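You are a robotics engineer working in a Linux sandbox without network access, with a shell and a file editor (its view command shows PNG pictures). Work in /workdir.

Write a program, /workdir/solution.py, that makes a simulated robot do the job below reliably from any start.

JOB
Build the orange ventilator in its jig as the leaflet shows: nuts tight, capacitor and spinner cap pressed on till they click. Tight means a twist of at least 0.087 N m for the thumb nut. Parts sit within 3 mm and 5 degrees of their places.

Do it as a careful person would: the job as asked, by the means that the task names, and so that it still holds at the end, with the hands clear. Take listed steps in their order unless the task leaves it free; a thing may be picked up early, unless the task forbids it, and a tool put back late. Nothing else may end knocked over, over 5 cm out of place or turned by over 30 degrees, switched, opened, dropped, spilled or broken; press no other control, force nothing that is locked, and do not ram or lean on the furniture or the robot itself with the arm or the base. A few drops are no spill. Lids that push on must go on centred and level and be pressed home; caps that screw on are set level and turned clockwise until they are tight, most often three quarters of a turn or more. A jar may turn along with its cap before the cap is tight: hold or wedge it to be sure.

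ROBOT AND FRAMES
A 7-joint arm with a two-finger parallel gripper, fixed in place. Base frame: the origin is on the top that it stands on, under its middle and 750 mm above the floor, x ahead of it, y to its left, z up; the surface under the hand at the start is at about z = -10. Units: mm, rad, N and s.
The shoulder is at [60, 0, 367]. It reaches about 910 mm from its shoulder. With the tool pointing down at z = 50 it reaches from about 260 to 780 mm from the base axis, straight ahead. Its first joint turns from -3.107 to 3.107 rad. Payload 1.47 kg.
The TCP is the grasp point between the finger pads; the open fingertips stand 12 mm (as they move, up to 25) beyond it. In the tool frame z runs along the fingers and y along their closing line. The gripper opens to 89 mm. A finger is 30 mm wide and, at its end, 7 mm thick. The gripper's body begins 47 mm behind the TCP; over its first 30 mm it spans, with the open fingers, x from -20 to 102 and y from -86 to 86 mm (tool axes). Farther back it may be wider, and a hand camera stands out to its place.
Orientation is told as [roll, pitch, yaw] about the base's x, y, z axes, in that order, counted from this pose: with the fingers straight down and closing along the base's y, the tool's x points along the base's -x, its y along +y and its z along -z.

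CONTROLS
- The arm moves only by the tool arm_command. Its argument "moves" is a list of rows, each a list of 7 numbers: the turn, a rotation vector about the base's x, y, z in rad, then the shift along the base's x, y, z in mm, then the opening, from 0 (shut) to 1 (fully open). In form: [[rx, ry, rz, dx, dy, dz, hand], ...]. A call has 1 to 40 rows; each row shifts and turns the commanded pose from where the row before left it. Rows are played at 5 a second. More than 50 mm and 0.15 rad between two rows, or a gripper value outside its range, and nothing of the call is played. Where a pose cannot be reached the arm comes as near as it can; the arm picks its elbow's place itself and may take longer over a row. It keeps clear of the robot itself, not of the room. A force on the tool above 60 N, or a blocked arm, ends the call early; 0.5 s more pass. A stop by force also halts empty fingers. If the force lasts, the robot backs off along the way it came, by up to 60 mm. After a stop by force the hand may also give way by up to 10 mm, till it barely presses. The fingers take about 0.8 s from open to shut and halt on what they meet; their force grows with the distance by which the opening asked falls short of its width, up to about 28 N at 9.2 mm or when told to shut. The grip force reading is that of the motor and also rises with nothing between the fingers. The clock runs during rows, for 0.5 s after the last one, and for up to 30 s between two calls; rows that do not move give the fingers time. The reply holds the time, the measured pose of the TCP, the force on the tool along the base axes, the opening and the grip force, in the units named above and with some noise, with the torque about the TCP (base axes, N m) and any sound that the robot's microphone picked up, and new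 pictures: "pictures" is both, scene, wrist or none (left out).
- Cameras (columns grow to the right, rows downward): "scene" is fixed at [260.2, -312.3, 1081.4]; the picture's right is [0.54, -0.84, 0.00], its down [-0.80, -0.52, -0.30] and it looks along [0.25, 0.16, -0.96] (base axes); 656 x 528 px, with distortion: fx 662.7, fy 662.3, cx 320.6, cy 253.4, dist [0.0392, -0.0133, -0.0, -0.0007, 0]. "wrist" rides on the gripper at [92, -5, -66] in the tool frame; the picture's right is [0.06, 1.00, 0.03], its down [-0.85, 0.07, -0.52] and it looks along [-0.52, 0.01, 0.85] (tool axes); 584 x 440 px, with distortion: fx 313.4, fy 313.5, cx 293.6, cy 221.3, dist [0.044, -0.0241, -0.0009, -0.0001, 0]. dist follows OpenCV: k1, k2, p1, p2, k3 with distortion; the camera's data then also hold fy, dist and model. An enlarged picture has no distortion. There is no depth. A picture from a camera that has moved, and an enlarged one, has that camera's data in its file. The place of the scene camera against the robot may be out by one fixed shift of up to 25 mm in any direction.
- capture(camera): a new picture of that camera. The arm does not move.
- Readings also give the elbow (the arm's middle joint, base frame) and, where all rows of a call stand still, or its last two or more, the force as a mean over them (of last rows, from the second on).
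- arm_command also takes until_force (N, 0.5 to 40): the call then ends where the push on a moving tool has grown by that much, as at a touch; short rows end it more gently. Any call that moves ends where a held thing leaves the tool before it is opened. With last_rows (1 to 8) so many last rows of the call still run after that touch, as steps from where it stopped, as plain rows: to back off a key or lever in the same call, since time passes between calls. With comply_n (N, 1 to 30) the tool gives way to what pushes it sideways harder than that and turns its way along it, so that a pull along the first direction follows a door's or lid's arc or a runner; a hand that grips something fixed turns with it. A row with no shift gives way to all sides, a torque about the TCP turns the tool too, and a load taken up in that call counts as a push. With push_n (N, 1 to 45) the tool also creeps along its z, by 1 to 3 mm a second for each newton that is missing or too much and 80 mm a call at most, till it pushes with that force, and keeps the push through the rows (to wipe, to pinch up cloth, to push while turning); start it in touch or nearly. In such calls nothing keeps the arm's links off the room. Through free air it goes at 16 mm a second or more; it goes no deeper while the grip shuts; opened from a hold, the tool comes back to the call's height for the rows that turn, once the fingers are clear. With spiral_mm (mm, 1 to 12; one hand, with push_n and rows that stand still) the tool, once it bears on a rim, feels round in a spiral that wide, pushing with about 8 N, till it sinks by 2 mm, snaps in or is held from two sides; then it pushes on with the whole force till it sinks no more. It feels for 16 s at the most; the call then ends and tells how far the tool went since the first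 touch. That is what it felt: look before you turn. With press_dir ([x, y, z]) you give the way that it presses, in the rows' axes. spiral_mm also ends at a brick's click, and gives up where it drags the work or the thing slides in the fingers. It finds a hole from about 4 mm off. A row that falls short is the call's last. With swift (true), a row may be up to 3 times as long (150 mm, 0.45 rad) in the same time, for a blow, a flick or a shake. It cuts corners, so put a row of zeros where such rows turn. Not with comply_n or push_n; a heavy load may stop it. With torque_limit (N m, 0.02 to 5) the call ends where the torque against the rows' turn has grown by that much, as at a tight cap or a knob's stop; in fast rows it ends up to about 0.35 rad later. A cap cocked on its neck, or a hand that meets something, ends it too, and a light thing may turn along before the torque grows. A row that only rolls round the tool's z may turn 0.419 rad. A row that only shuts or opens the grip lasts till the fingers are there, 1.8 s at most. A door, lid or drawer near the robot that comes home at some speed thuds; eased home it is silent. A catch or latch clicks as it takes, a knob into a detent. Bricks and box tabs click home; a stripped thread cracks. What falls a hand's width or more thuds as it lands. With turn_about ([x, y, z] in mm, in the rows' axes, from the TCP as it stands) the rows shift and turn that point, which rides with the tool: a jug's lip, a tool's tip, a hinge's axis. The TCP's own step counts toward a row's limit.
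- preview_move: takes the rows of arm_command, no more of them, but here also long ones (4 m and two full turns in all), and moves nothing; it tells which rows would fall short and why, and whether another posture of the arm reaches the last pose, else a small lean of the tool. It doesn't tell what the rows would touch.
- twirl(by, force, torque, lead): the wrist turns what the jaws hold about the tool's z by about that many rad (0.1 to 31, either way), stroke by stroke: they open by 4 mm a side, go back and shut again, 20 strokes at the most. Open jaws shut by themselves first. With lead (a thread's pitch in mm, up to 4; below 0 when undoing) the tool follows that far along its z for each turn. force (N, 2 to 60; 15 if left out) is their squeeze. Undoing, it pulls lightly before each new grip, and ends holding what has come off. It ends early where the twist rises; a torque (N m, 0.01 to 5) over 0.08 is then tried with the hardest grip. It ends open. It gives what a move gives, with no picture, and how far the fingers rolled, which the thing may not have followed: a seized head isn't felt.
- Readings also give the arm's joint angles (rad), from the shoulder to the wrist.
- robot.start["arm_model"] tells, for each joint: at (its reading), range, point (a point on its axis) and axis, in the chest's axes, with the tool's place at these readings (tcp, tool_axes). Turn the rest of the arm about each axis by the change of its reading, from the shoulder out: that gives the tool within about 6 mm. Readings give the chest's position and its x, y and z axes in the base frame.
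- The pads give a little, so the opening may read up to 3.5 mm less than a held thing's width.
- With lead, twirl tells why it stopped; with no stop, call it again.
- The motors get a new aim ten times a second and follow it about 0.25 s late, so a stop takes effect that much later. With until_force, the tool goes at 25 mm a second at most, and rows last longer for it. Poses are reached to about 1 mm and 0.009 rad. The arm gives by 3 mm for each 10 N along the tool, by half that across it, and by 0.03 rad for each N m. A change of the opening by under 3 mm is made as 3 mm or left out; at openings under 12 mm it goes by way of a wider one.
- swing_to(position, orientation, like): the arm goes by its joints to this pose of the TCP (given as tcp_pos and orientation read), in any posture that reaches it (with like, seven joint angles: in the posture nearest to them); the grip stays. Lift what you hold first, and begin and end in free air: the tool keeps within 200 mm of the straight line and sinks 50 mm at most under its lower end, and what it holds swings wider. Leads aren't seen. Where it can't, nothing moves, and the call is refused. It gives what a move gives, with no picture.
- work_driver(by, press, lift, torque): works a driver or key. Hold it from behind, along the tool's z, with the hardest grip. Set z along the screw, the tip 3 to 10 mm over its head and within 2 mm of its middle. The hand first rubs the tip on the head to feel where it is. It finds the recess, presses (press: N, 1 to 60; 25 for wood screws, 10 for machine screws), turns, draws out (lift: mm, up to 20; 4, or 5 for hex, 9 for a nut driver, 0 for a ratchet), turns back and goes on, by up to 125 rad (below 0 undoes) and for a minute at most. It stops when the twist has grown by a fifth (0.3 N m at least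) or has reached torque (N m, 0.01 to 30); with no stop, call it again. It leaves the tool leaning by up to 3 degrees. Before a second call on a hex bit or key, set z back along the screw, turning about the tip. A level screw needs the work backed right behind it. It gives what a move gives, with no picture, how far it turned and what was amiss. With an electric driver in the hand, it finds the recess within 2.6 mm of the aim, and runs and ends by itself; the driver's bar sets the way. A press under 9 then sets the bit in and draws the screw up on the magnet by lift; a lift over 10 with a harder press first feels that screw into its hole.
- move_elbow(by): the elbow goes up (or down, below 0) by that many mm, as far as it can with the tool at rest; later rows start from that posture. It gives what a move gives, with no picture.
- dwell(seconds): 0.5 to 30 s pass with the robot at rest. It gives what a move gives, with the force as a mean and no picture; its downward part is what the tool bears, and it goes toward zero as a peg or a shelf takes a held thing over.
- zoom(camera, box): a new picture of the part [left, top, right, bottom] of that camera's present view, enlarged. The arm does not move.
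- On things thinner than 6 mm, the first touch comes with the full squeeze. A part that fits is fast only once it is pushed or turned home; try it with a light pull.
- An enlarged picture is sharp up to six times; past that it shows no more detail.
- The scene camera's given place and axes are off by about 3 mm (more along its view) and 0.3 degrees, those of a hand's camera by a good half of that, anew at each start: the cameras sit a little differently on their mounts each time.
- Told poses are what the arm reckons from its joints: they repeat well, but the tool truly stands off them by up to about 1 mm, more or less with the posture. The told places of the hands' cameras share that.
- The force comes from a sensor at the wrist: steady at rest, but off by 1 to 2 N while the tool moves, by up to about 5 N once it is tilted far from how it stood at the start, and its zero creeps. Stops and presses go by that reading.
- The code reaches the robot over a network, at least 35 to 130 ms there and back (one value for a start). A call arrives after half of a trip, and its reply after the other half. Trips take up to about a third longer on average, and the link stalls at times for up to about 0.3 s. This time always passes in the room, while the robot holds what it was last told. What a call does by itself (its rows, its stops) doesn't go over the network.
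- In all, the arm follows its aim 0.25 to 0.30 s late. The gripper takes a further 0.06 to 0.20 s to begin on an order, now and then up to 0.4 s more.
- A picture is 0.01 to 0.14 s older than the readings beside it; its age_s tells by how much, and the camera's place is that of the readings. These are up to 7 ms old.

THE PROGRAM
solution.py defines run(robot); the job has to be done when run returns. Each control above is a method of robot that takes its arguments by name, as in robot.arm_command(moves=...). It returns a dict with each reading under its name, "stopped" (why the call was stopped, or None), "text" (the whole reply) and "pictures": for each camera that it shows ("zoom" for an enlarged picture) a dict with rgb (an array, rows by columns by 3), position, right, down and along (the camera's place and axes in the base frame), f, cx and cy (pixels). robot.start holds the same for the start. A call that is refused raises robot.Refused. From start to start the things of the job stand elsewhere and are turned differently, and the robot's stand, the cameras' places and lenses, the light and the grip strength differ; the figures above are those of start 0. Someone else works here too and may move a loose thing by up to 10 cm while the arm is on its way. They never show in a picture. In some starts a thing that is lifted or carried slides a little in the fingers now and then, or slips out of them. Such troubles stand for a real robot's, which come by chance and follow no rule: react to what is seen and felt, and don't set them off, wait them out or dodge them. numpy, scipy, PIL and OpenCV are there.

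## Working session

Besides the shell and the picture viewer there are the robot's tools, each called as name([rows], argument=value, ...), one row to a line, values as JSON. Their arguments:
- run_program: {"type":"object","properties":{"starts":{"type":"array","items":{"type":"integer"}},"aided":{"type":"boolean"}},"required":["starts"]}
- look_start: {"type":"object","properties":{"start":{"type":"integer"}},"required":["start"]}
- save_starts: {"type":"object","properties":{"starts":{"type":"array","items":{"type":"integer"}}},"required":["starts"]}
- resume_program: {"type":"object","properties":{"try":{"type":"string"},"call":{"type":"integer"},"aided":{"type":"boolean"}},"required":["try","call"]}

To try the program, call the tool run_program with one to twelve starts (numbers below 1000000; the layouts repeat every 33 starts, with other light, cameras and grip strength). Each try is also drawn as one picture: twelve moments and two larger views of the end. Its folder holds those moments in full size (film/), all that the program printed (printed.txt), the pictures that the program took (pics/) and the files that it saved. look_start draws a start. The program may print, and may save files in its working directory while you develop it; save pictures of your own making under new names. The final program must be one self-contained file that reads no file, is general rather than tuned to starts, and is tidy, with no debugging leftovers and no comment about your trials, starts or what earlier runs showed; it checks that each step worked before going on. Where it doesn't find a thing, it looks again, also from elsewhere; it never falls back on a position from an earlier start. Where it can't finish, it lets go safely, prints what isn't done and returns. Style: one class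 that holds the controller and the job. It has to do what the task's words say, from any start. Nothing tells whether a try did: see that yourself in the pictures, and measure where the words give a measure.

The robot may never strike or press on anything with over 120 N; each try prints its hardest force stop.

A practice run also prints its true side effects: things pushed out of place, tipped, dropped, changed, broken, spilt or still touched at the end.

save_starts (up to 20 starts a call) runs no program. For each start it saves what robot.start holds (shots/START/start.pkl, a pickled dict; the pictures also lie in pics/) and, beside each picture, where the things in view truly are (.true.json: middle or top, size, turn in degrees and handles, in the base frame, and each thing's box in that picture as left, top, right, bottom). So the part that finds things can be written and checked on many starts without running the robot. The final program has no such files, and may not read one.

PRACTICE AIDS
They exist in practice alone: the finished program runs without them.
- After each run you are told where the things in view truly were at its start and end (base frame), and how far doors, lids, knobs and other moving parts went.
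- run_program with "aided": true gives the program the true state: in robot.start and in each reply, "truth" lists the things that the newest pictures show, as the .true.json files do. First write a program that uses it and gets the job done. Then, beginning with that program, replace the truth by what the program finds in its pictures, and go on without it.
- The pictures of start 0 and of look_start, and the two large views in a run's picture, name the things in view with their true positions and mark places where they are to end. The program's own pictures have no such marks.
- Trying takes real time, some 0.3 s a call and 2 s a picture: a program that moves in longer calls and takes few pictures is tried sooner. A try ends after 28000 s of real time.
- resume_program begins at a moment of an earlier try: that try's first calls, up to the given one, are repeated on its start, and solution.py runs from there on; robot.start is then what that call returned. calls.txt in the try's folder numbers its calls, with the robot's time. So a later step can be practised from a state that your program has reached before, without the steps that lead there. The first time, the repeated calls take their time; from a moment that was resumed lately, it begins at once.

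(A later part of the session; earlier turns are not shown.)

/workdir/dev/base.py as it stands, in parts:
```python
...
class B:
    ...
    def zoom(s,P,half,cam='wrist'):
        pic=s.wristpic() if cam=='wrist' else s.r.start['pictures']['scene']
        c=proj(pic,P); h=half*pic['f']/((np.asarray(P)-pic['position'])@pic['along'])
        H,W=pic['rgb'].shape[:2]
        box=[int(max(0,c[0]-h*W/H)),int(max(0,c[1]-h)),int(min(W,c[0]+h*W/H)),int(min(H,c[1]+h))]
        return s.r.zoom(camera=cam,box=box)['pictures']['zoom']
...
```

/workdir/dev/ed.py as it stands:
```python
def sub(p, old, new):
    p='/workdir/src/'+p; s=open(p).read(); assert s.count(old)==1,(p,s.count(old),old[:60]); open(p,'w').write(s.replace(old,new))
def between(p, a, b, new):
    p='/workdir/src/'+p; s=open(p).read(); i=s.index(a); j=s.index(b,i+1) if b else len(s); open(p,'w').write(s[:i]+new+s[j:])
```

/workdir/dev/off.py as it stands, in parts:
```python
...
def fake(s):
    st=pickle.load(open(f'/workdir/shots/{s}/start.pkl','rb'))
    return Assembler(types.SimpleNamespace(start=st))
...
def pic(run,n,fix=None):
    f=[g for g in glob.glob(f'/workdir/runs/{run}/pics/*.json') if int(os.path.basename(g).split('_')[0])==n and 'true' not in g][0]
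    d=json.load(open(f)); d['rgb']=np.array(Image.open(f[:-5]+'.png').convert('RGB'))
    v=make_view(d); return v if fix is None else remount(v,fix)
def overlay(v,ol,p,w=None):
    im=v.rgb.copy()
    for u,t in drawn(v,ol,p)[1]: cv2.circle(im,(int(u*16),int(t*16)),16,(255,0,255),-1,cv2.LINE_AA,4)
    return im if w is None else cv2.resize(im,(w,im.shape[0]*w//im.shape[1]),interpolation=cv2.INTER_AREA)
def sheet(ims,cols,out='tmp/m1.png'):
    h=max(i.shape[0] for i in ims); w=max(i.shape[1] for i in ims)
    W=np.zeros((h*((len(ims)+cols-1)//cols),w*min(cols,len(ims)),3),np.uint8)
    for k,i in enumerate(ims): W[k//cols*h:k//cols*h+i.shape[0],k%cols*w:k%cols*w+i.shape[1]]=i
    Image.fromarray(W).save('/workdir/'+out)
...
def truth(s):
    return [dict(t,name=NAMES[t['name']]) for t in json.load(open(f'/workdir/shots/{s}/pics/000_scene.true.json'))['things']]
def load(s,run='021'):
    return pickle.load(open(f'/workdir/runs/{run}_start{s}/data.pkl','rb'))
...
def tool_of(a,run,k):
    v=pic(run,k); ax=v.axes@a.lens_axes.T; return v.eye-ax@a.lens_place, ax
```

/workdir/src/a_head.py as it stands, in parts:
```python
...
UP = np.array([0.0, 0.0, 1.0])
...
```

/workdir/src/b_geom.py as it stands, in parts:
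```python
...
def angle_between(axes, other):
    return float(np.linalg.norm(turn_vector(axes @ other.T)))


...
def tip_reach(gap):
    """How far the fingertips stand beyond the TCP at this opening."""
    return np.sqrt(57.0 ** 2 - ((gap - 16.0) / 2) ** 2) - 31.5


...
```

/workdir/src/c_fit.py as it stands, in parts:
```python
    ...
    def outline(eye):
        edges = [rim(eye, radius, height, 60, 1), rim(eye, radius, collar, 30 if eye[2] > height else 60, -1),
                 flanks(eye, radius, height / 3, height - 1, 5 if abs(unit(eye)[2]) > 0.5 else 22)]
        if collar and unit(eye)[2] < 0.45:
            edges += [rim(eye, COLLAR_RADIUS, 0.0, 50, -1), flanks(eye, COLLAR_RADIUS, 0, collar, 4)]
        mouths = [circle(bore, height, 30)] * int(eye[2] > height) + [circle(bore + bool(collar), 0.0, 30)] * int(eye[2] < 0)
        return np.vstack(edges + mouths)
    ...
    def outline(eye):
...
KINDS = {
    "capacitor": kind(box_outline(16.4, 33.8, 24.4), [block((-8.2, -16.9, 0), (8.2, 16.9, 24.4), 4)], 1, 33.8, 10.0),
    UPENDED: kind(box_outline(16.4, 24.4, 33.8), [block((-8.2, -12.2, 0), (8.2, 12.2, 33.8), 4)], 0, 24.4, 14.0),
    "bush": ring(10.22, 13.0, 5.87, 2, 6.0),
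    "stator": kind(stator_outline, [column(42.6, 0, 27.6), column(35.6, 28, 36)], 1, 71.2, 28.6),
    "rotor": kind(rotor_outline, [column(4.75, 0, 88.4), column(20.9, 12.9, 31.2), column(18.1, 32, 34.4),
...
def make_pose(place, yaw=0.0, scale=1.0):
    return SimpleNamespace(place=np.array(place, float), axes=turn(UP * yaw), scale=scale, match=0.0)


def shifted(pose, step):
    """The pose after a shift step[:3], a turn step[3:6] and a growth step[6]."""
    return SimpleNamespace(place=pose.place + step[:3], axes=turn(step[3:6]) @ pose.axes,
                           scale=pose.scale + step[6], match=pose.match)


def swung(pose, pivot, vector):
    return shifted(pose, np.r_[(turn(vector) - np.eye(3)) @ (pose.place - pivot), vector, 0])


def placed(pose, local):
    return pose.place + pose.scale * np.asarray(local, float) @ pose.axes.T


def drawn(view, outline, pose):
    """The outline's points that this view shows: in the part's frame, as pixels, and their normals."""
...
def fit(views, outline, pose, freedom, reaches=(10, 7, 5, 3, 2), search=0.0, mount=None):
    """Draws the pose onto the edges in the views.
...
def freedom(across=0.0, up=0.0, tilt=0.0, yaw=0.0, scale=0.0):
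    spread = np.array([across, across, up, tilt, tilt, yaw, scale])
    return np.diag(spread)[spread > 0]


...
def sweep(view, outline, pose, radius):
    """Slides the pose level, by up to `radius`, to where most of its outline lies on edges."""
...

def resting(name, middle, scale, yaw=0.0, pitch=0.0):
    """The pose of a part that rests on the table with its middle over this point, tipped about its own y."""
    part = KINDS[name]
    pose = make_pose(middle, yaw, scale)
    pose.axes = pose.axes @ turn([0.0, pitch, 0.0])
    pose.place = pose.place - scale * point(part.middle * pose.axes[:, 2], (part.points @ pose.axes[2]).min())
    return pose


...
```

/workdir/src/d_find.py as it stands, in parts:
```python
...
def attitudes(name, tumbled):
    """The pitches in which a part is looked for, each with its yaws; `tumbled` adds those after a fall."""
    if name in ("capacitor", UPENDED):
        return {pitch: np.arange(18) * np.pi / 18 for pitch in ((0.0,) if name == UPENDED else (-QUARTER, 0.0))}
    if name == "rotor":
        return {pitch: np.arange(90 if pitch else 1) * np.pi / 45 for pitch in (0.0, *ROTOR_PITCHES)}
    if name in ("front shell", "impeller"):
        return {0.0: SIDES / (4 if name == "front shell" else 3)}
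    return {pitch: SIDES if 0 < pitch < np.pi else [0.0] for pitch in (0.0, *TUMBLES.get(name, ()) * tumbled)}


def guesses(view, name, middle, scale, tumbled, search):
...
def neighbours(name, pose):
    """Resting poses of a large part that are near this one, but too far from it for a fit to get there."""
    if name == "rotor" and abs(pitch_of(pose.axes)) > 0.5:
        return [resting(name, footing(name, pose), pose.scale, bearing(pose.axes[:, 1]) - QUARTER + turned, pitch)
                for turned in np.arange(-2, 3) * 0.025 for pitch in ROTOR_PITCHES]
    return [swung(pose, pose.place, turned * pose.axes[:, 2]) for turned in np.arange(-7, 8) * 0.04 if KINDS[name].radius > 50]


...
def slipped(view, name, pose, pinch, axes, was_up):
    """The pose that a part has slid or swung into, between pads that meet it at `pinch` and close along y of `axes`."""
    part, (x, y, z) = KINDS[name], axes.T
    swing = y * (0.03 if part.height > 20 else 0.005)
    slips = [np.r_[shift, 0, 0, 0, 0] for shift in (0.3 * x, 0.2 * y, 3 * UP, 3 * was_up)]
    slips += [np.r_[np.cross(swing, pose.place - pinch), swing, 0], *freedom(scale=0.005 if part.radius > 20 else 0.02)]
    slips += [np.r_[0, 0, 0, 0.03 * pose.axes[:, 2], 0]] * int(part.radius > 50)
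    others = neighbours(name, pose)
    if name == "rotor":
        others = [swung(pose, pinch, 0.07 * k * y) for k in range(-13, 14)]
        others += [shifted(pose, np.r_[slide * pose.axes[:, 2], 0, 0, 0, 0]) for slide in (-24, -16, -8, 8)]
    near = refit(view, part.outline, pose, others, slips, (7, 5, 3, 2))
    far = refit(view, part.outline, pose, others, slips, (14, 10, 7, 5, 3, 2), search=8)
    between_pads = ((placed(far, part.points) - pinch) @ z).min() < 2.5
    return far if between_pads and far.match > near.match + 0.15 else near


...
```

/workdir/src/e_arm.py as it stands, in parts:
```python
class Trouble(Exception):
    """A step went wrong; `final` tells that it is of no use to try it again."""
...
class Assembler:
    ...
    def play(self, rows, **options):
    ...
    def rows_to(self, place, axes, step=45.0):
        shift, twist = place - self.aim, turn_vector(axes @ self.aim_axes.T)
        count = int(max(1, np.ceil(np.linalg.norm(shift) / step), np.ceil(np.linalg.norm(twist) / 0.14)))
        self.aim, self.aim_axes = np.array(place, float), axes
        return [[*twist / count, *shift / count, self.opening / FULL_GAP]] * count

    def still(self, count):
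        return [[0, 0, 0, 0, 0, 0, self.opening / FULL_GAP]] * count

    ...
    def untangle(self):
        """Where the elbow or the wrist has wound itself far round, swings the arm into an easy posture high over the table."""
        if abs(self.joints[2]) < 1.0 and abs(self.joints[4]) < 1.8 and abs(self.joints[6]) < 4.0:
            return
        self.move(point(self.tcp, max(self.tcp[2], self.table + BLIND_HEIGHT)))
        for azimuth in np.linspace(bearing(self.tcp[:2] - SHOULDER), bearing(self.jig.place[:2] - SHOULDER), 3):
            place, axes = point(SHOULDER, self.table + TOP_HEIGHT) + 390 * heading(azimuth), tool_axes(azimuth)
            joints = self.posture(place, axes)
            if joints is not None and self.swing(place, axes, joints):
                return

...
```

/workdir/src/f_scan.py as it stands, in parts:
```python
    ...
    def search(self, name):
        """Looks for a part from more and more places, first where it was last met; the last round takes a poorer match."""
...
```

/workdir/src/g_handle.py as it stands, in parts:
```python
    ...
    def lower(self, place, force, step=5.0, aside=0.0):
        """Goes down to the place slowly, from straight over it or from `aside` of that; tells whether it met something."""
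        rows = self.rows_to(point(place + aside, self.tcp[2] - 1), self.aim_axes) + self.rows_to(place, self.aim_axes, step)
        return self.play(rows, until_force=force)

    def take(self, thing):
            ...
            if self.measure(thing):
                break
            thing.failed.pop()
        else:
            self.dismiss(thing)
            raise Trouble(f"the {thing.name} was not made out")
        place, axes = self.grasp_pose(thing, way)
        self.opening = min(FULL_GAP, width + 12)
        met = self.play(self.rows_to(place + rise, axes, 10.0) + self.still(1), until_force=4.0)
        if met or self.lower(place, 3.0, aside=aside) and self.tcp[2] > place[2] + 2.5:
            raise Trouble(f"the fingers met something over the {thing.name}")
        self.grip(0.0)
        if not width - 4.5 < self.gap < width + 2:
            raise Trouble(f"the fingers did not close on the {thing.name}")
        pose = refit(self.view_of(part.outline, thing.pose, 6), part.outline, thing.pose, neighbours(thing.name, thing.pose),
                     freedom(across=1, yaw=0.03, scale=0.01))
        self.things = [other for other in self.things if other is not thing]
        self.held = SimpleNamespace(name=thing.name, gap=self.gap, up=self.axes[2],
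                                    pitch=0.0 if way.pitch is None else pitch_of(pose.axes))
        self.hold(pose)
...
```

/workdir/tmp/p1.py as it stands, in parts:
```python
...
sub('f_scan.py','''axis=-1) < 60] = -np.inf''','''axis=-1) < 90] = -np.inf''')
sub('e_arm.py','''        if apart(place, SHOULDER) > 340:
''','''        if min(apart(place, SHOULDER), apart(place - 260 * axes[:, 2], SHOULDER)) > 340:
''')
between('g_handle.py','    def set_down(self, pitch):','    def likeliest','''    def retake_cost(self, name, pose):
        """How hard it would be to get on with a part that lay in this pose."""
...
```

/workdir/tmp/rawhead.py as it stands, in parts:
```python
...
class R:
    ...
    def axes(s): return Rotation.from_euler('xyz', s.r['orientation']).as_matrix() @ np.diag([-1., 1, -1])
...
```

View /workdir/tmp/m1.png

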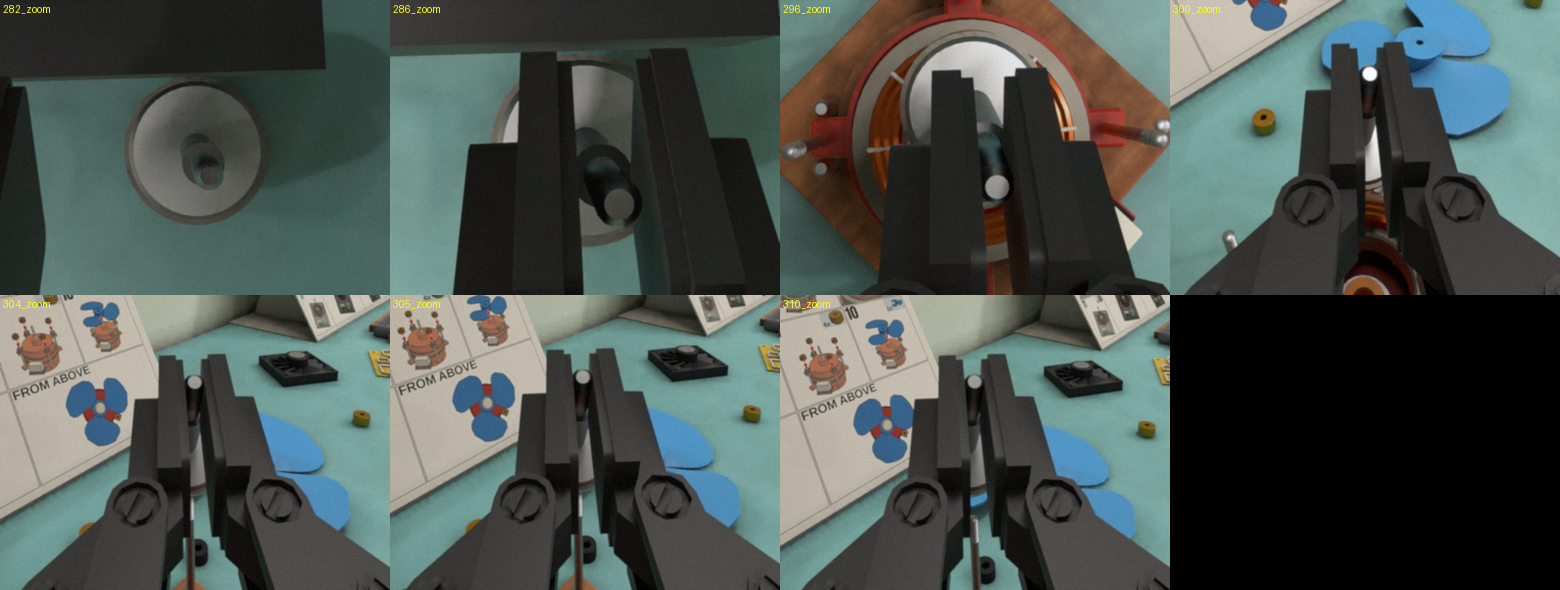

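```bash
cd /workdir && cat > tmp/r3.py <<'E'
exec(open('dev/off.py').read())
a=fake(54); run='059_start54'
def tool(v):
    ax=v.axes@a.lens_axes.T; return v.eye-ax@a.lens_place, ax
v=pic(run,282)
p=fit([v],KINDS['rotor'].outline,make_pose((158,190,-1.8),0,1.005),freedom(across=3),search=15); print(p.place,p.match)
ims=[overlay(v,KINDS['rotor'].outline,p,390)]
v=pic(run,286); t,ax=tool(v)
ims.append(overlay(v,KINDS['rotor'].outline,p,390))
hp,ha=(p.place-t)@ax, ax.T@p.axes; up=ax[2]
print('pinch z',((t+(tip_reach(9)-4)*ax[:,2])-p.place)@p.axes)
v=pic(run,296); t,ax=tool(v); ol=KINDS['rotor'].outline
for sl in (0,12,24,30,36,42,48):
    q=SimpleNamespace(place=t+ax@(hp-sl*ha[:,2]),axes=ax@ha,scale=1.005,match=0)
    pinch=t+(tip_reach(5)-4)*ax[:,2]
    row=[]
    for k in range(-13,14):
        s=fit([v],ol,swung(q,pinch,.07*k*ax[:,1]),[np.r_[sh,0,0,0,0] for sh in (.3*ax[:,0],.2*ax[:,1],3*UP,3*UP)]+[np.r_[np.cross(.03*ax[:,1],q.place-pinch),.03*ax[:,1],0]],(7,5,3,2))
        row.append((round(s.match,2),round(sweep(v,ol,s,0).match,2),k))
    print(sl,sorted(row)[-3:],sorted(row,key=lambda r:r[1])[-3:],row[13])
    if sl in(0,36): ims.append(overlay(v,ol,q,390))
sheet(ims,4)
E
python3 tmp/r3.py
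```

```text
[160.1  192.13  -1.8 ] 0.6059322033898306
pinch z [-7.91 -0.67 97.43]
0 [(0.47, 0.22, -5), (0.48, 0.21, -4), (0.5, 0.24, -3)] [(0.3, 0.3, 12), (0.4, 0.35, 2), (0.29, 0.35, 3)] (0.4, 0.19, 0)
12 [(0.45, 0.34, -11), (0.49, 0.26, -3), (0.49, 0.35, -13)] [(0.45, 0.34, -11), (0.49, 0.35, -13), (0.3, 0.36, 2)] (0.36, 0.16, 0)
24 [(0.46, 0.29, -13), (0.47, 0.22, -3), (0.5, 0.11, -9)] [(0.32, 0.29, 4), (0.31, 0.32, 3), (0.42, 0.35, 2)] (0.38, 0.19, 0)
30 [(0.46, 0.19, -1), (0.47, 0.16, -6), (0.53, 0.22, -11)] [(0.19, 0.28, 11), (0.34, 0.3, 3), (0.37, 0.35, 2)] (0.33, 0.18, 0)
36 [(0.49, 0.18, -7), (0.54, 0.13, -9), (0.58, 0.21, -11)] [(0.22, 0.26, 8), (0.28, 0.28, 3), (0.37, 0.36, 2)] (0.36, 0.18, 0)
42 [(0.45, 0.19, -13), (0.47, 0.19, -3), (0.49, 0.2, -9)] [(0.3, 0.26, 8), (0.29, 0.29, 3), (0.37, 0.33, 2)] (0.36, 0.19, 0)
48 [(0.46, 0.3, -9), (0.48, 0.16, -8), (0.64, 0.24, -13)] [(0.33, 0.29, -10), (0.46, 0.3, -9), (0.34, 0.33, 2)] (0.39, 0.19, 0)
```

View /workdir/tmp/m1.png

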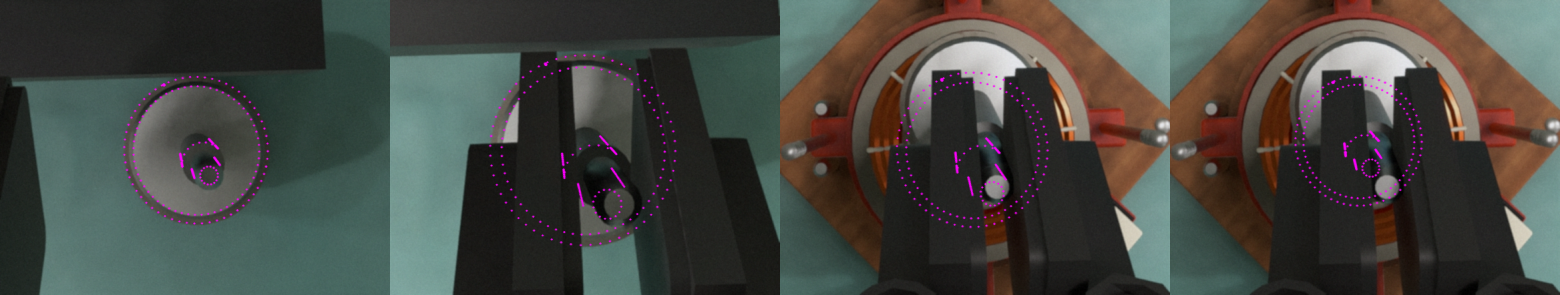

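```bash
cd /workdir && for k in 282 286 296; do cat runs/059_start54/pics/${k}_zoom.json | tr -d ' \n'; echo; done; sed -n 50,72p src/b_geom.py; sed -n 106,116p src/b_geom.py
```

```text
{"position":[145.0,185.0,292.4],"right":[0.0247,0.9997,-0.007],"down":[0.985,-0.0255,-0.1709],"along":[-0.171,-0.0027,-0.9853],"f":1311.3,"cx":245.2,"cy":-81.4,"age_s":0.033}
{"position":[145.8,186.2,219.4],"right":[0.0249,0.9997,-0.0064],"down":[0.985,-0.0258,-0.1706],"along":[-0.1708,-0.002,-0.9853],"f":1217.7,"cx":238.6,"cy":-83.2,"age_s":0.054}
{"position":[487.5,-41.1,300.9],"right":[-0.0541,-0.9985,-0.0063],"down":[-0.9839,0.0543,-0.1703],"along":[0.1705,-0.003,-0.9854],"f":990.9,"cx":247.0,"cy":-26.3,"age_s":0.023}

def tip_reach(gap):
    """How far the fingertips stand beyond the TCP at this opening."""
    return np.sqrt(57.0 ** 2 - ((gap - 16.0) / 2) ** 2) - 31.5


# ---------------------------------------------------------------- pictures

def make_view(picture):
    return SimpleNamespace(
        rgb=picture["rgb"], eye=np.array(picture["position"], float),
        axes=np.array([picture["right"], picture["down"], picture["along"]], float).T,
        focal=np.array([picture["f"], picture.get("fy", picture["f"])]),
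        middle=np.array([picture["cx"], picture["cy"]]), dist=picture.get("dist"), tones=None, edges={})


def remount(view, fix):
    """The view with its camera shifted by fix[:3] and turned by fix[3:], in its own axes."""
    moved = SimpleNamespace(**vars(view))
    moved.eye, moved.axes = view.eye + view.axes @ fix[:3], view.axes @ turn(fix[3:])
    return moved




def tones(view):
    """Lightness, red against green and blue against green, all as logarithms."""
    if view.tones is None:
        smooth = cv2.GaussianBlur(view.rgb.astype(np.float32), (0, 0), 0.8)
        red, green, blue = np.moveaxis(np.log(smooth + 12), -1, 0)
        view.tones = np.dstack([(red + green + blue) / 3, red - green, blue - green])
    return view.tones
```

```bash
cd /workdir && cat > tmp/r4.py <<'E'
exec(open('dev/off.py').read())
a=fake(54); run='059_start54'
print(a.lens_place, a.lens_axes[:,2])
for t in truth(54):
    if t['name'] in ('rotor','stator','bush'): print(t)
for k in (282,286,296,300,304):
    t,ax=tool_of(a,run,k); print(k,t,ax[:,2])
E
python3 tmp/r4.py; grep -n "zoom\|capture" runs/059_start54/calls.txt | sed -n 60,90p | tr '\n' ';'; cat runs/059_start54/printed.txt | head -20
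```

```text
[ 84.7  -5.  -69.1] [-0.5  -0.    0.86]
{'name': 'bush', 'centre': [436.0, -220.0, 5.0], 'size': [21.0, 21.0, 13.0], 'yaw': -20.0, 'tilt': 0, 'foot_top_z': [-2.0, 12.0], 'box': [305, 380, 319, 398]}
{'name': 'bush', 'centre': [565.0, 70.0, 5.0], 'size': [21.0, 21.0, 13.0], 'yaw': -52.0, 'tilt': 0, 'foot_top_z': [-2.0, 12.0], 'box': [406, 256, 419, 269]}
{'name': 'stator', 'centre': [374.0, 49.0, 16.0], 'size': [86.0, 86.0, 36.0], 'yaw': -161.0, 'tilt': 0, 'foot_top_z': [-2.0, 34.0], 'box': [276, 234, 327, 277]}
{'name': 'rotor', 'centre': [158.0, 190.0, 58.0], 'size': [42.0, 42.0, 120.0], 'yaw': -15.0, 'tilt': 0, 'foot_top_z': [-2.0, 119.0], 'box': [189, 149, 213, 204]}
282 [165.17 190.15 184.97] [-0.64  0.   -0.76]
286 [165.99 191.41 111.99] [-0.64  0.   -0.76]
296 [467.14 -45.73 193.49] [ 0.64 -0.02 -0.76]
300 [458.89 -44.56 181.58] [ 1.   -0.03 -0.08]
304 [460.17 -44.73 174.53] [ 0.96 -0.03  0.28]
194:194 307.8 s zoom;199:199 317.9 s zoom;200:200 318.0 s zoom;208:208 328.7 s capture;213:213 338.6 s zoom;217:217 343.9 s zoom;222:222 353.0 s zoom;223:223 353.2 s zoom;234:234 372.4 s capture;235:235 372.8 s zoom;236:236 373.3 s zoom;237:237 374.1 s zoom;244:244 393.4 s zoom;248:248 399.5 s zoom;257:257 417.4 s zoom;261:261 423.3 s zoom;265:265 430.4 s zoom;266:266 430.9 s zoom;270:270 438.2 s zoom;288:288 460.8 s zoom;Trying again: the capacitor slipped out of the fingers.
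Trying again: the bush slipped out of the fingers.
Trying again: the rotor does not go into its seat.
Trying again: the arm did not get where it was sent.
Trying again: the arm did not get where it was sent.
Trying again: the arm did not get where it was sent.
Trying again: the arm did not get where it was sent.
Trying again: the arm did not get where it was sent.
Trying again: the arm did not get where it was sent.
Stopped: the arm did not get where it was sent. Not done: rotor, spacer, bush, front shell, grommet, grommet, grommet, grommet, nut, nut, nut, nut, impeller, cap.
Trying again: the arm did not get where it was sent.
The hand is not clear: the arm did not get where it was sent.
```

```bash
cd /workdir && grep -h "check_load rotor" runs/0[45]*/log.txt | wc -l; grep "check_load rotor" runs/0[45]*/log.txt | sed -e 's/runs.//' -e 's/.log.txt//' -e 's/  */ /g' -e 's/ at \[[^]]*\]//' | awk '{print}' | grep -vE "turn \[ ?-?[01]\.[0-9]* +-?[01]\.[0-9]* +-?0\.[0-9]* ?\]" | cut -c1-170 | head -40; nproc
```

```text
52
041_start11: f30 check_load rotor m0.70 moved [-0.03 -0.38 -1.26] turn [ 3.6 -0.1 -0. ] s0.986 true-est [-0. 1.4 0. ] tilt 93 foot 2.0
041_start11: f33 check_load rotor m0.55 moved [-20.57 19.18 6.88] turn [21.2 22.6 -0. ] s0.995 true-est [ 0.2 0.2 -0.2] tilt 31 foot 69.0
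041_start11: f34 check_load rotor m0.68 moved [ 2.91 -2.78 -0.8 ] turn [-2.6 -2.7 0. ] s0.995 true-est [-0.3 -0.6 0.4] tilt 4 foot 73.0
045_start11: f24 check_load rotor m0.67 moved [ 0.14 0.39 -3.32] turn [-2.4 0. -0. ] s0.996 true-est [-0.1 -0.3 0.6] tilt 90 foot 10.0
045_start11: f27 check_load rotor m0.51 moved [-16.94 -17.73 5.18] turn [-18. 17.2 0.2] s0.992 true-est [ 1.1 0.8 -1.8] tilt 30 foot 68.0
045_start19: f29 check_load rotor m0.59 moved [-2.27 -2.13 0.14] turn [-2.1 2.6 -0. ] s1.018 true-est [-0.1 -1.3 -0.4] tilt 2 foot 79.0
045_start19: f31 check_load rotor m0.61 moved [6.79 5.64 0.27] turn [ 4.8 -5.9 0. ] s1.018 true-est [ 0.2 -1. -5.6] tilt 0 foot 21.0
045_start19: f32 check_load rotor m0.39 moved [43.04 6.92 20.07] turn [ 8.2 -50.8 0.4] s1.018 true-est [ 2.6 0.1 -3.1] tilt 1 foot 9.0
2
```

```bash
cd /workdir && cat > /tmp/e1.py <<'E'
exec(open('/workdir/dev/ed.py').read())
sub('d_find.py','''    others = neighbours(name, pose)
    if name == "rotor":
        others = [swung(pose, pinch, 0.07 * k * y) for k in range(-13, 14)]
        others += [shifted(pose, np.r_[slide * pose.axes[:, 2], 0, 0, 0, 0]) for slide in (-24, -16, -8, 8)]
    near =''','''    if name == "rotor":
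        starts = [swung(pose, pinch, 0.07 * k * y) for k in range(-13, 14)]
        starts += [shifted(pose, np.r_[slide * pose.axes[:, 2], 0, 0, 0, 0]) for slide in (-24, -16, -8, 8)]
        return max((fit([view], part.outline, start, slips, (7, 5, 3, 2)) for start in starts),
                   key=lambda found: clearness(view, part.outline, found) - 0.1 * min(angle_between(found.axes, pose.axes), 0.4))
    others = neighbours(name, pose)
    near =''')
sub('c_fit.py','''def resting(name, middle''','''def clearness(view, outline, pose):
    """How clearly the whole outline shows; unlike a fit's match, the grain in dark places adds little to it."""
    whole = len(outline((view.eye - pose.place) @ pose.axes / pose.scale))
    return sweep(view, outline, pose, 0).match * len(drawn(view, outline, pose)[0]) / whole


def resting(name, middle''')
sub('g_handle.py','''        if met or self.lower(place, 3.0, aside=aside) and self.tcp[2] > place[2] + 2.5:
            raise Trouble(f"the fingers met something over the {thing.name}")
''','''        if not met:
            self.lower(place, 3.0, aside=aside)
        if self.tcp[2] > place[2] + 2.5:
            raise Trouble(f"the fingers did not get down to the {thing.name}")
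''')
sub('g_handle.py','''        met = self.play(self.rows_to(place + rise, axes, 10.0) + self.still(1), until_force=4.0)
        if not met:
''','''        if not self.play(self.rows_to(place + rise, axes, 10.0) + self.still(1), until_force=4.0):
''')
sub('e_arm.py',' and abs(self.joints[6]) < 4.0:',':')
E
python3 /tmp/e1.py; cat > tmp/r5.py <<'E'
exec(open('dev/off.py').read())
import re
num=lambda s:np.array([float(x) for x in s.split()])
ims=[]
for f in sorted(glob.glob('runs/0[45]*/log.txt')):
    run=f.split('/')[1]; L=open(f).read().split('\n'); n=0; fix=None; s=int(run.split('start')[1])
    if not os.path.exists(f'shots/{s}/start.pkl'): continue
    a=fake(s); picks=sorted(int(os.path.basename(g).split('_')[0]) for g in glob.glob(f'runs/{run}/pics/*zoom.png'))
    for l in L:
        m=re.match(r'#(\d+) t.* gap([\d.]+)',l)
        if m: n=int(m[1]); gap=float(m[2])
        m=re.search(r'table .* fix \[(.*)\]',l)
        if m: fix=num(m[1])
        m=re.search(r'check_load rotor m([\d.]+) at \[(.*?)\] moved \[(.*?)\] turn \[(.*?)\] s([\d.]+)(?: true-est \[(.*?)\] tilt (\d+))?',l)
        if m and fix is not None and m[7] and int(m[7])<60:
            k=next((k for k in picks if k>n),None)
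            if k is None or k>n+3: print(run,'no pic'); continue
            t,ax=tool_of(a,run,k); v=pic(run,k,fix)
            q=make_pose(num(m[2])-num(m[3]),0,float(m[5])); old=shifted(q,np.r_[num(m[3]),np.radians(num(m[4])),0])
            true=placed(old,59.35*UP)+num(m[6])
            r=slipped(v,'rotor',q,t+(tip_reach(gap)-4)*ax[:,2],ax,UP)
            print(run,k,'lean %.1f'%np.arccos(-ax[2,2]),'old m',m[1],'c%.2f'%clearness(v,rotor_outline,old),num(m[6]),'new m%.2f c%.2f'%(r.match,clearness(v,rotor_outline,r)),(true-placed(r,59.35*UP)).round(1),'tilt %.1f true'%np.degrees(np.arccos(r.axes[2,2])),m[7],flush=True)
E
time python3 tmp/r5.py
```

```text
041_start10 no pic
041_start11 no pic
041_start11 no pic
041_start13 180 lean nan old m 0.66 c0.00 [0.3 0.  0.4] new m0.00 c0.00 [ 0.3 -0.3  0.3] tilt 0.0 true 0
041_start14 200 lean 0.0 old m 0.65 c0.00 [0.4 0.3 0.2] new m0.00 c0.00 [0.5 0.3 0.4] tilt 0.0 true 0
045_start10 193 lean 0.0 old m 0.54 c0.00 [-0.1 -0.7 -0. ] new m0.38 c0.04 [ 10.7   1.7 104. ] tilt 47.9 true 0
045_start11 no pic
045_start11 220 lean 0.0 old m 0.53 c0.00 [ 0.5  0.3 -0.4] new m0.00 c0.00 [ 1.3  1.2 -1.6] tilt 0.0 true 2
045_start15 217 lean 0.0 old m 0.70 c0.00 [ 0.  -0.  -0.8] new m0.00 c0.00 [ 0.1 -0.1 -0.6] tilt 0.0 true 0
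045_start15 221 lean 0.0 old m 0.68 c0.00 [ 0.1 -0.4 -0.7] new m0.00 c0.00 [ 0.3 -0.7 -0.6] tilt 0.0 true 1
045_start16 211 lean 0.0 old m 0.74 c0.00 [ 0.1 -0.   0.2] new m0.00 c0.00 [ 0.1 -0.1  0.1] tilt 0.0 true 1
045_start17 no pic
045_start19 no pic
045_start19 no pic
045_start19 281 lean 0.6 old m 0.39 c0.00 [ 2.6  0.1 -3.1] new m0.00 c0.00 [-1.  -0.7 -5.8] tilt 0.0 true 1
045_start19 no pic
049_start0 204 lean 0.0 old m 0.76 c0.00 [ 0.6 -0.3  1.3] new m0.00 c0.00 [ 0.7 -0.2  1.3] tilt 0.0 true 0
049_start17 no pic
049_start19 no pic
049_start8 195 lean 0.0 old m 0.66 c0.00 [-1.  1. -0.] new m0.00 c0.00 [ 0.3 -0.3  0.5] tilt 0.0 true 1
049_start9 183 lean 0.0 old m 0.75 c0.00 [ 0.8  0.4 -0.5] new m0.00 c0.00 [ 0.9  0.4 -0.4] tilt 0.0 true 1
050_start0 200 lean 0.0 old m 0.72 c0.00 [ 0.5 -0.2  0.8] new m0.00 c0.00 [ 0.6 -0.1  0.7] tilt 0.0 true 1
050_start43 213 lean 0.0 old m 0.73 c0.00 [-0.8  0.3  0.5] new m0.00 c0.00 [-0.8  0.6  0.7] tilt 0.0 true 0
053_start22 197 lean nan old m 0.59 c0.00 [1.2 0.5 0.4] new m0.00 c0.00 [1.2 0.3 0.8] tilt 0.0 true 0
053_start55 246 lean nan old m 0.69 c0.00 [-0.6 -0.8  0.2] new m0.00 c0.00 [-0.7 -0.4  1. ] tilt 0.0 true 0
058_start22 262 lean 0.0 old m 0.64 c0.00 [ 0.3 -0.   0.1] new m0.00 c0.00 [ 0.4 -0.  -0. ] tilt 0.0 true 0
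058_start49 234 lean nan old m 0.82 c0.00 [-0.5 -0.3  1.3] new m0.00 c0.00 [-0.5 -0.4  1.3] tilt 0.0 true 0
058_start55 229 lean nan old m 0.65 c0.00 [-0.5 -0.5  0.2] new m0.00 c0.00 [-0.5 -0.2  0.9] tilt 0.0 true 0
058_start88 189 lean 0.0 old m 0.72 c0.00 [0.3 0.3 0.6] new m0.00 c0.00 [0.3 0.2 1. ] tilt 0.0 true 0/workdir/tmp/r5.py:22: RuntimeWarning: invalid value encountered in arccos
  print(run,k,'lean %.1f'%np.arccos(-ax[2,2]),'old m',m[1],'c%.2f'%clearness(v,rotor_outline,old),num(m[6]),'new m%.2f c%.2f'%(r.match,clearness(v,rotor_outline,r)),(true-placed(r,59.35*UP)).round(1),'tilt %.1f true'%np.degrees(np.arccos(r.axes[2,2])),m[7],flush=True)

real	0m2.755s
user	0m2.420s
sys	0m0.168s
```

```bash
cd /workdir && python3 - <<'E'
s=open('tmp/r5.py').read()
s=s.replace("""        if m: n=int(m[1]); gap=float(m[2])""","""        if m: n=int(m[1]); gap=float(m[2]); tcp=np.array(eval(re.search(r' p(\\[.*?\\])',l)[1]))""")
s=s.replace("""            k=next((k for k in picks if k>n),None)
            if k is None or k>n+3: print(run,'no pic'); continue
""","""            def tl(k):
                d=json.load(open(glob.glob(f'runs/{run}/pics/{k:03d}_zoom.json')[0])); ax=np.array([d['right'],d['down'],d['along']]).T@a.lens_axes.T
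                return np.linalg.norm(d['position']-ax@a.lens_place-tcp)
            ks=[k for k in picks if tl(k)<.6]
            if not ks: print(run,'no pic'); continue
            k=ks[0]
""").replace("np.arccos(-ax[2,2])","np.arccos(min(1,-ax[2,2]))")
open('tmp/r5.py','w').write(s)
E
time python3 tmp/r5.py | sed -e 's/  */ /g' -e 's/_start/_/'
```

```text
041_10 243 lean 0.0 old m 0.69 c0.62 [ 0.8 -0.3 0.6] new m0.72 c0.62 [ 0.8 -0.4 1. ] tilt 0.0 true 0
041_11 335 lean 0.7 old m 0.55 c0.52 [ 0.2 0.2 -0.2] new m0.49 c0.49 [-0.1 0.4 -1. ] tilt 27.8 true 31
041_11 339 lean 0.2 old m 0.68 c0.55 [-0.3 -0.6 0.4] new m0.64 c0.56 [-0.2 -0.8 1.6] tilt 3.7 true 4
041_13 210 lean 0.0 old m 0.66 c0.52 [0.3 0. 0.4] new m0.61 c0.52 [ 0.3 -0.3 0.4] tilt 0.1 true 0
041_14 235 lean 0.0 old m 0.65 c0.56 [0.4 0.3 0.2] new m0.65 c0.56 [0.4 0.4 0.3] tilt 0.3 true 0
045_10 227 lean 0.0 old m 0.54 c0.57 [-0.1 -0.7 -0. ] new m0.52 c0.58 [ 0.2 -0.9 3.5] tilt 2.0 true 0
045_11 250 lean 0.7 old m 0.51 c0.44 [ 1.1 0.8 -1.8] new m0.38 c0.45 [ 3.4 3. -0.3] tilt 35.7 true 30
045_11 254 lean 0.3 old m 0.53 c0.49 [ 0.5 0.3 -0.4] new m0.45 c0.47 [1.3 1.1 7.8] tilt 0.4 true 2
045_15 250 lean 0.0 old m 0.70 c0.58 [ 0. -0. -0.8] new m0.70 c0.58 [ 0.1 -0.1 -1.1] tilt 0.2 true 0
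045_15 no pic
045_16 247 lean 0.0 old m 0.74 c0.55 [ 0.1 -0. 0.2] new m0.74 c0.55 [ 0.1 -0.4 -0.1] tilt 0.6 true 1
045_17 no pic
045_19 276 lean 0.7 old m 0.59 c0.36 [-0.1 -1.3 -0.4] new m0.45 c0.38 [-0.1 -1.7 -0.8] tilt 5.7 true 2
045_19 no pic
045_19 319 lean 0.8 old m 0.39 c0.36 [ 2.6 0.1 -3.1] new m0.34 c0.41 [-1.3 -0.6 2.2] tilt 3.4 true 1
045_19 350 lean 0.0 old m 0.67 c0.41 [ 0.5 -0.7 0.4] new m0.68 c0.41 [ 0.6 -0.9 0.8] tilt 0.3 true 0
049_0 236 lean 0.0 old m 0.76 c0.57 [ 0.6 -0.3 1.3] new m0.78 c0.57 [ 0.6 -0.2 1.9] tilt 0.3 true 0
049_17 360 lean 0.0 old m 0.77 c0.55 [0.7 0.3 0. ] new m0.73 c0.55 [0.5 0.5 0.3] tilt 0.1 true 0
049_19 232 lean 0.0 old m 0.66 c0.41 [ 0.6 -0.6 0.2] new m0.73 c0.42 [ 0.8 -1. 0.3] tilt 0.3 true 1
049_8 227 lean 0.7 old m 0.66 c0.51 [-1. 1. -0.] new m0.60 c0.52 [ 0.3 -0.4 0.3] tilt 0.7 true 1
049_9 214 lean 0.2 old m 0.75 c0.58 [ 0.8 0.4 -0.5] new m0.77 c0.58 [ 0.7 0.3 -0.4] tilt 1.2 true 1
050_0 232 lean 0.0 old m 0.72 c0.52 [ 0.5 -0.2 0.8] new m0.70 c0.53 [ 0.5 -0.1 1.4] tilt 0.1 true 1
050_43 247 lean 0.0 old m 0.73 c0.50 [-0.8 0.3 0.5] new m0.71 c0.51 [-0.7 0.4 -0.4] tilt 0.8 true 0
053_22 229 lean 0.0 old m 0.59 c0.54 [1.2 0.5 0.4] new m0.60 c0.57 [1.1 0.6 1.1] tilt 0.1 true 0
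053_55 281 lean 0.0 old m 0.69 c0.50 [-0.6 -0.8 0.2] new m0.67 c0.50 [-0.7 -0.8 0.2] tilt 0.1 true 0
058_22 297 lean 0.0 old m 0.64 c0.55 [ 0.3 -0. 0.1] new m0.63 c0.56 [ 0.4 -0.1 0. ] tilt 0.1 true 0
058_49 271 lean 0.0 old m 0.82 c0.60 [-0.5 -0.3 1.3] new m0.78 c0.60 [-0.4 -0.1 1.3] tilt 0.2 true 0
058_55 265 lean 0.0 old m 0.65 c0.48 [-0.5 -0.5 0.2] new m0.67 c0.48 [-0.5 -0.5 -0.2] tilt 0.0 true 0
058_88 221 lean 0.0 old m 0.72 c0.54 [0.3 0.3 0.6] new m0.61 c0.55 [0.3 0.2 0.3] tilt 0.2 true 0
real	0m12.824s
user	0m9.593s
sys	0m0.675s
```

```bash
cd /workdir && cat > /tmp/e1.py <<'E'
exec(open('/workdir/dev/ed.py').read())
sub('d_find.py','''        return max((fit([view], part.outline, start, slips, (7, 5, 3, 2)) for start in starts),
                   key=lambda found: clearness(view, part.outline, found) - 0.1 * min(angle_between(found.axes, pose.axes), 0.4))
''','''        fits = [fit([view], part.outline, start, slips, (10, 7, 5, 3, 2)[first:]) for start in starts for first in (0, 1)]
        shows = [clearness(view, part.outline, found) for found in fits]
        return max((found for found, clear in zip(fits, shows) if clear > max(shows) - 0.05),
                   key=lambda found: found.match - 0.1 * min(angle_between(found.axes, pose.axes), 0.4))
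''')
E
python3 /tmp/e1.py; python3 tmp/r5.py | sed -e 's/  */ /g' -e 's/_start/_/' -e 's/lean //' -e 's/ c0\.[0-9]*//g' | grep -v "no pic"
cat > tmp/r2.py <<'E'
exec(open('dev/off.py').read())
a=fake(54); run='059_start54'
t,ax=tool_of(a,run,286); p=make_pose((160.1,193.5,-1.8),0,1.005)
hp,ha=(p.place-t)@ax, ax.T@p.axes; up=ax[2]
v=pic(run,296); t,ax=tool_of(a,run,296); ims=[]
for sl in (0,12,25,36):
    q=SimpleNamespace(place=t+ax@(hp-sl*ha[:,2]),axes=ax@ha,scale=1.005,match=0)
    s=slipped(v,'rotor',q,t+(tip_reach(5)-4)*ax[:,2],ax,ax@up); print(sl,s.place,s.axes[:,2],round(s.match,2)); ims.append(overlay(v,KINDS['rotor'].outline,s,300))
sheet(ims,4)
E
python3 tmp/r2.py
```

```text
041_10 243 0.0 old m 0.69 [ 0.8 -0.3 0.6] new m0.72 [ 0.8 -0.4 1. ] tilt 0.0 true 0
041_11 335 0.7 old m 0.55 [ 0.2 0.2 -0.2] new m0.52 [-0.1 0.3 -0.3] tilt 29.1 true 31
041_11 339 0.2 old m 0.68 [-0.3 -0.6 0.4] new m0.68 [-0.2 -0.8 1.5] tilt 4.2 true 4
041_13 210 0.0 old m 0.66 [0.3 0. 0.4] new m0.62 [ 0.2 -0.3 0.3] tilt 0.4 true 0
041_14 235 0.0 old m 0.65 [0.4 0.3 0.2] new m0.67 [0.4 0.4 0.4] tilt 0.6 true 0
045_10 227 0.0 old m 0.54 [-0.1 -0.7 -0. ] new m0.56 [-0.1 -0.7 0.8] tilt 0.3 true 0
045_11 250 0.7 old m 0.51 [ 1.1 0.8 -1.8] new m0.50 [-0.2 -0.2 -3.3] tilt 21.0 true 30
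045_11 254 0.3 old m 0.53 [ 0.5 0.3 -0.4] new m0.56 [1.2 1.2 3.5] tilt 0.8 true 2
045_15 250 0.0 old m 0.70 [ 0. -0. -0.8] new m0.70 [ 0.1 -0.1 -1.1] tilt 0.2 true 0
045_16 247 0.0 old m 0.74 [ 0.1 -0. 0.2] new m0.74 [ 0.1 -0.4 -0.1] tilt 0.6 true 1
045_19 276 0.7 old m 0.59 [-0.1 -1.3 -0.4] new m0.57 [ 0.2 -1.3 -0.2] tilt 1.7 true 2
045_19 319 0.8 old m 0.39 [ 2.6 0.1 -3.1] new m0.39 [-1.3 -0.6 1.6] tilt 2.7 true 1
045_19 350 0.0 old m 0.67 [ 0.5 -0.7 0.4] new m0.68 [ 0.6 -0.9 0.9] tilt 0.1 true 0
049_0 236 0.0 old m 0.76 [ 0.6 -0.3 1.3] new m0.79 [ 0.6 -0.2 1.9] tilt 0.3 true 0
049_17 360 0.0 old m 0.77 [0.7 0.3 0. ] new m0.75 [0.5 0.5 0.2] tilt 0.1 true 0
049_19 232 0.0 old m 0.66 [ 0.6 -0.6 0.2] new m0.73 [ 0.8 -1. 0.3] tilt 0.3 true 1
049_8 227 0.7 old m 0.66 [-1. 1. -0.] new m0.60 [ 0.3 -0.4 0.3] tilt 0.7 true 1
049_9 214 0.2 old m 0.75 [ 0.8 0.4 -0.5] new m0.78 [ 0.7 0.3 -0.3] tilt 0.9 true 1
050_0 232 0.0 old m 0.72 [ 0.5 -0.2 0.8] new m0.70 [ 0.5 -0.1 1.4] tilt 0.1 true 1
050_43 247 0.0 old m 0.73 [-0.8 0.3 0.5] new m0.72 [-0.7 0.4 -0.4] tilt 0.8 true 0
053_22 229 0.0 old m 0.59 [1.2 0.5 0.4] new m0.60 [1.2 0.6 1. ] tilt 0.3 true 0
053_55 281 0.0 old m 0.69 [-0.6 -0.8 0.2] new m0.67 [-0.7 -0.8 0.2] tilt 0.1 true 0
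058_22 297 0.0 old m 0.64 [ 0.3 -0. 0.1] new m0.64 [ 0.3 -0.1 0.2] tilt 0.6 true 0
058_49 271 0.0 old m 0.82 [-0.5 -0.3 1.3] new m0.78 [-0.4 -0.1 1.3] tilt 0.2 true 0
058_55 265 0.0 old m 0.65 [-0.5 -0.5 0.2] new m0.68 [-0.5 -0.5 -0.2] tilt 0.1 true 0
058_88 221 0.0 old m 0.72 [0.3 0.3 0.6] new m0.64 [0.2 0.3 0.5] tilt 1.0 true 0
0 [486.58 -48.45  80.7 ] [-0.14  0.    0.99] 0.42
12 [486.63 -48.82  64.92] [-0.12  0.    0.99] 0.38
25 [489.83 -48.93  56.  ] [-0.14  0.    0.99] 0.39
36 [492.43 -48.84  44.81] [-0.14  0.    0.99] 0.36
```

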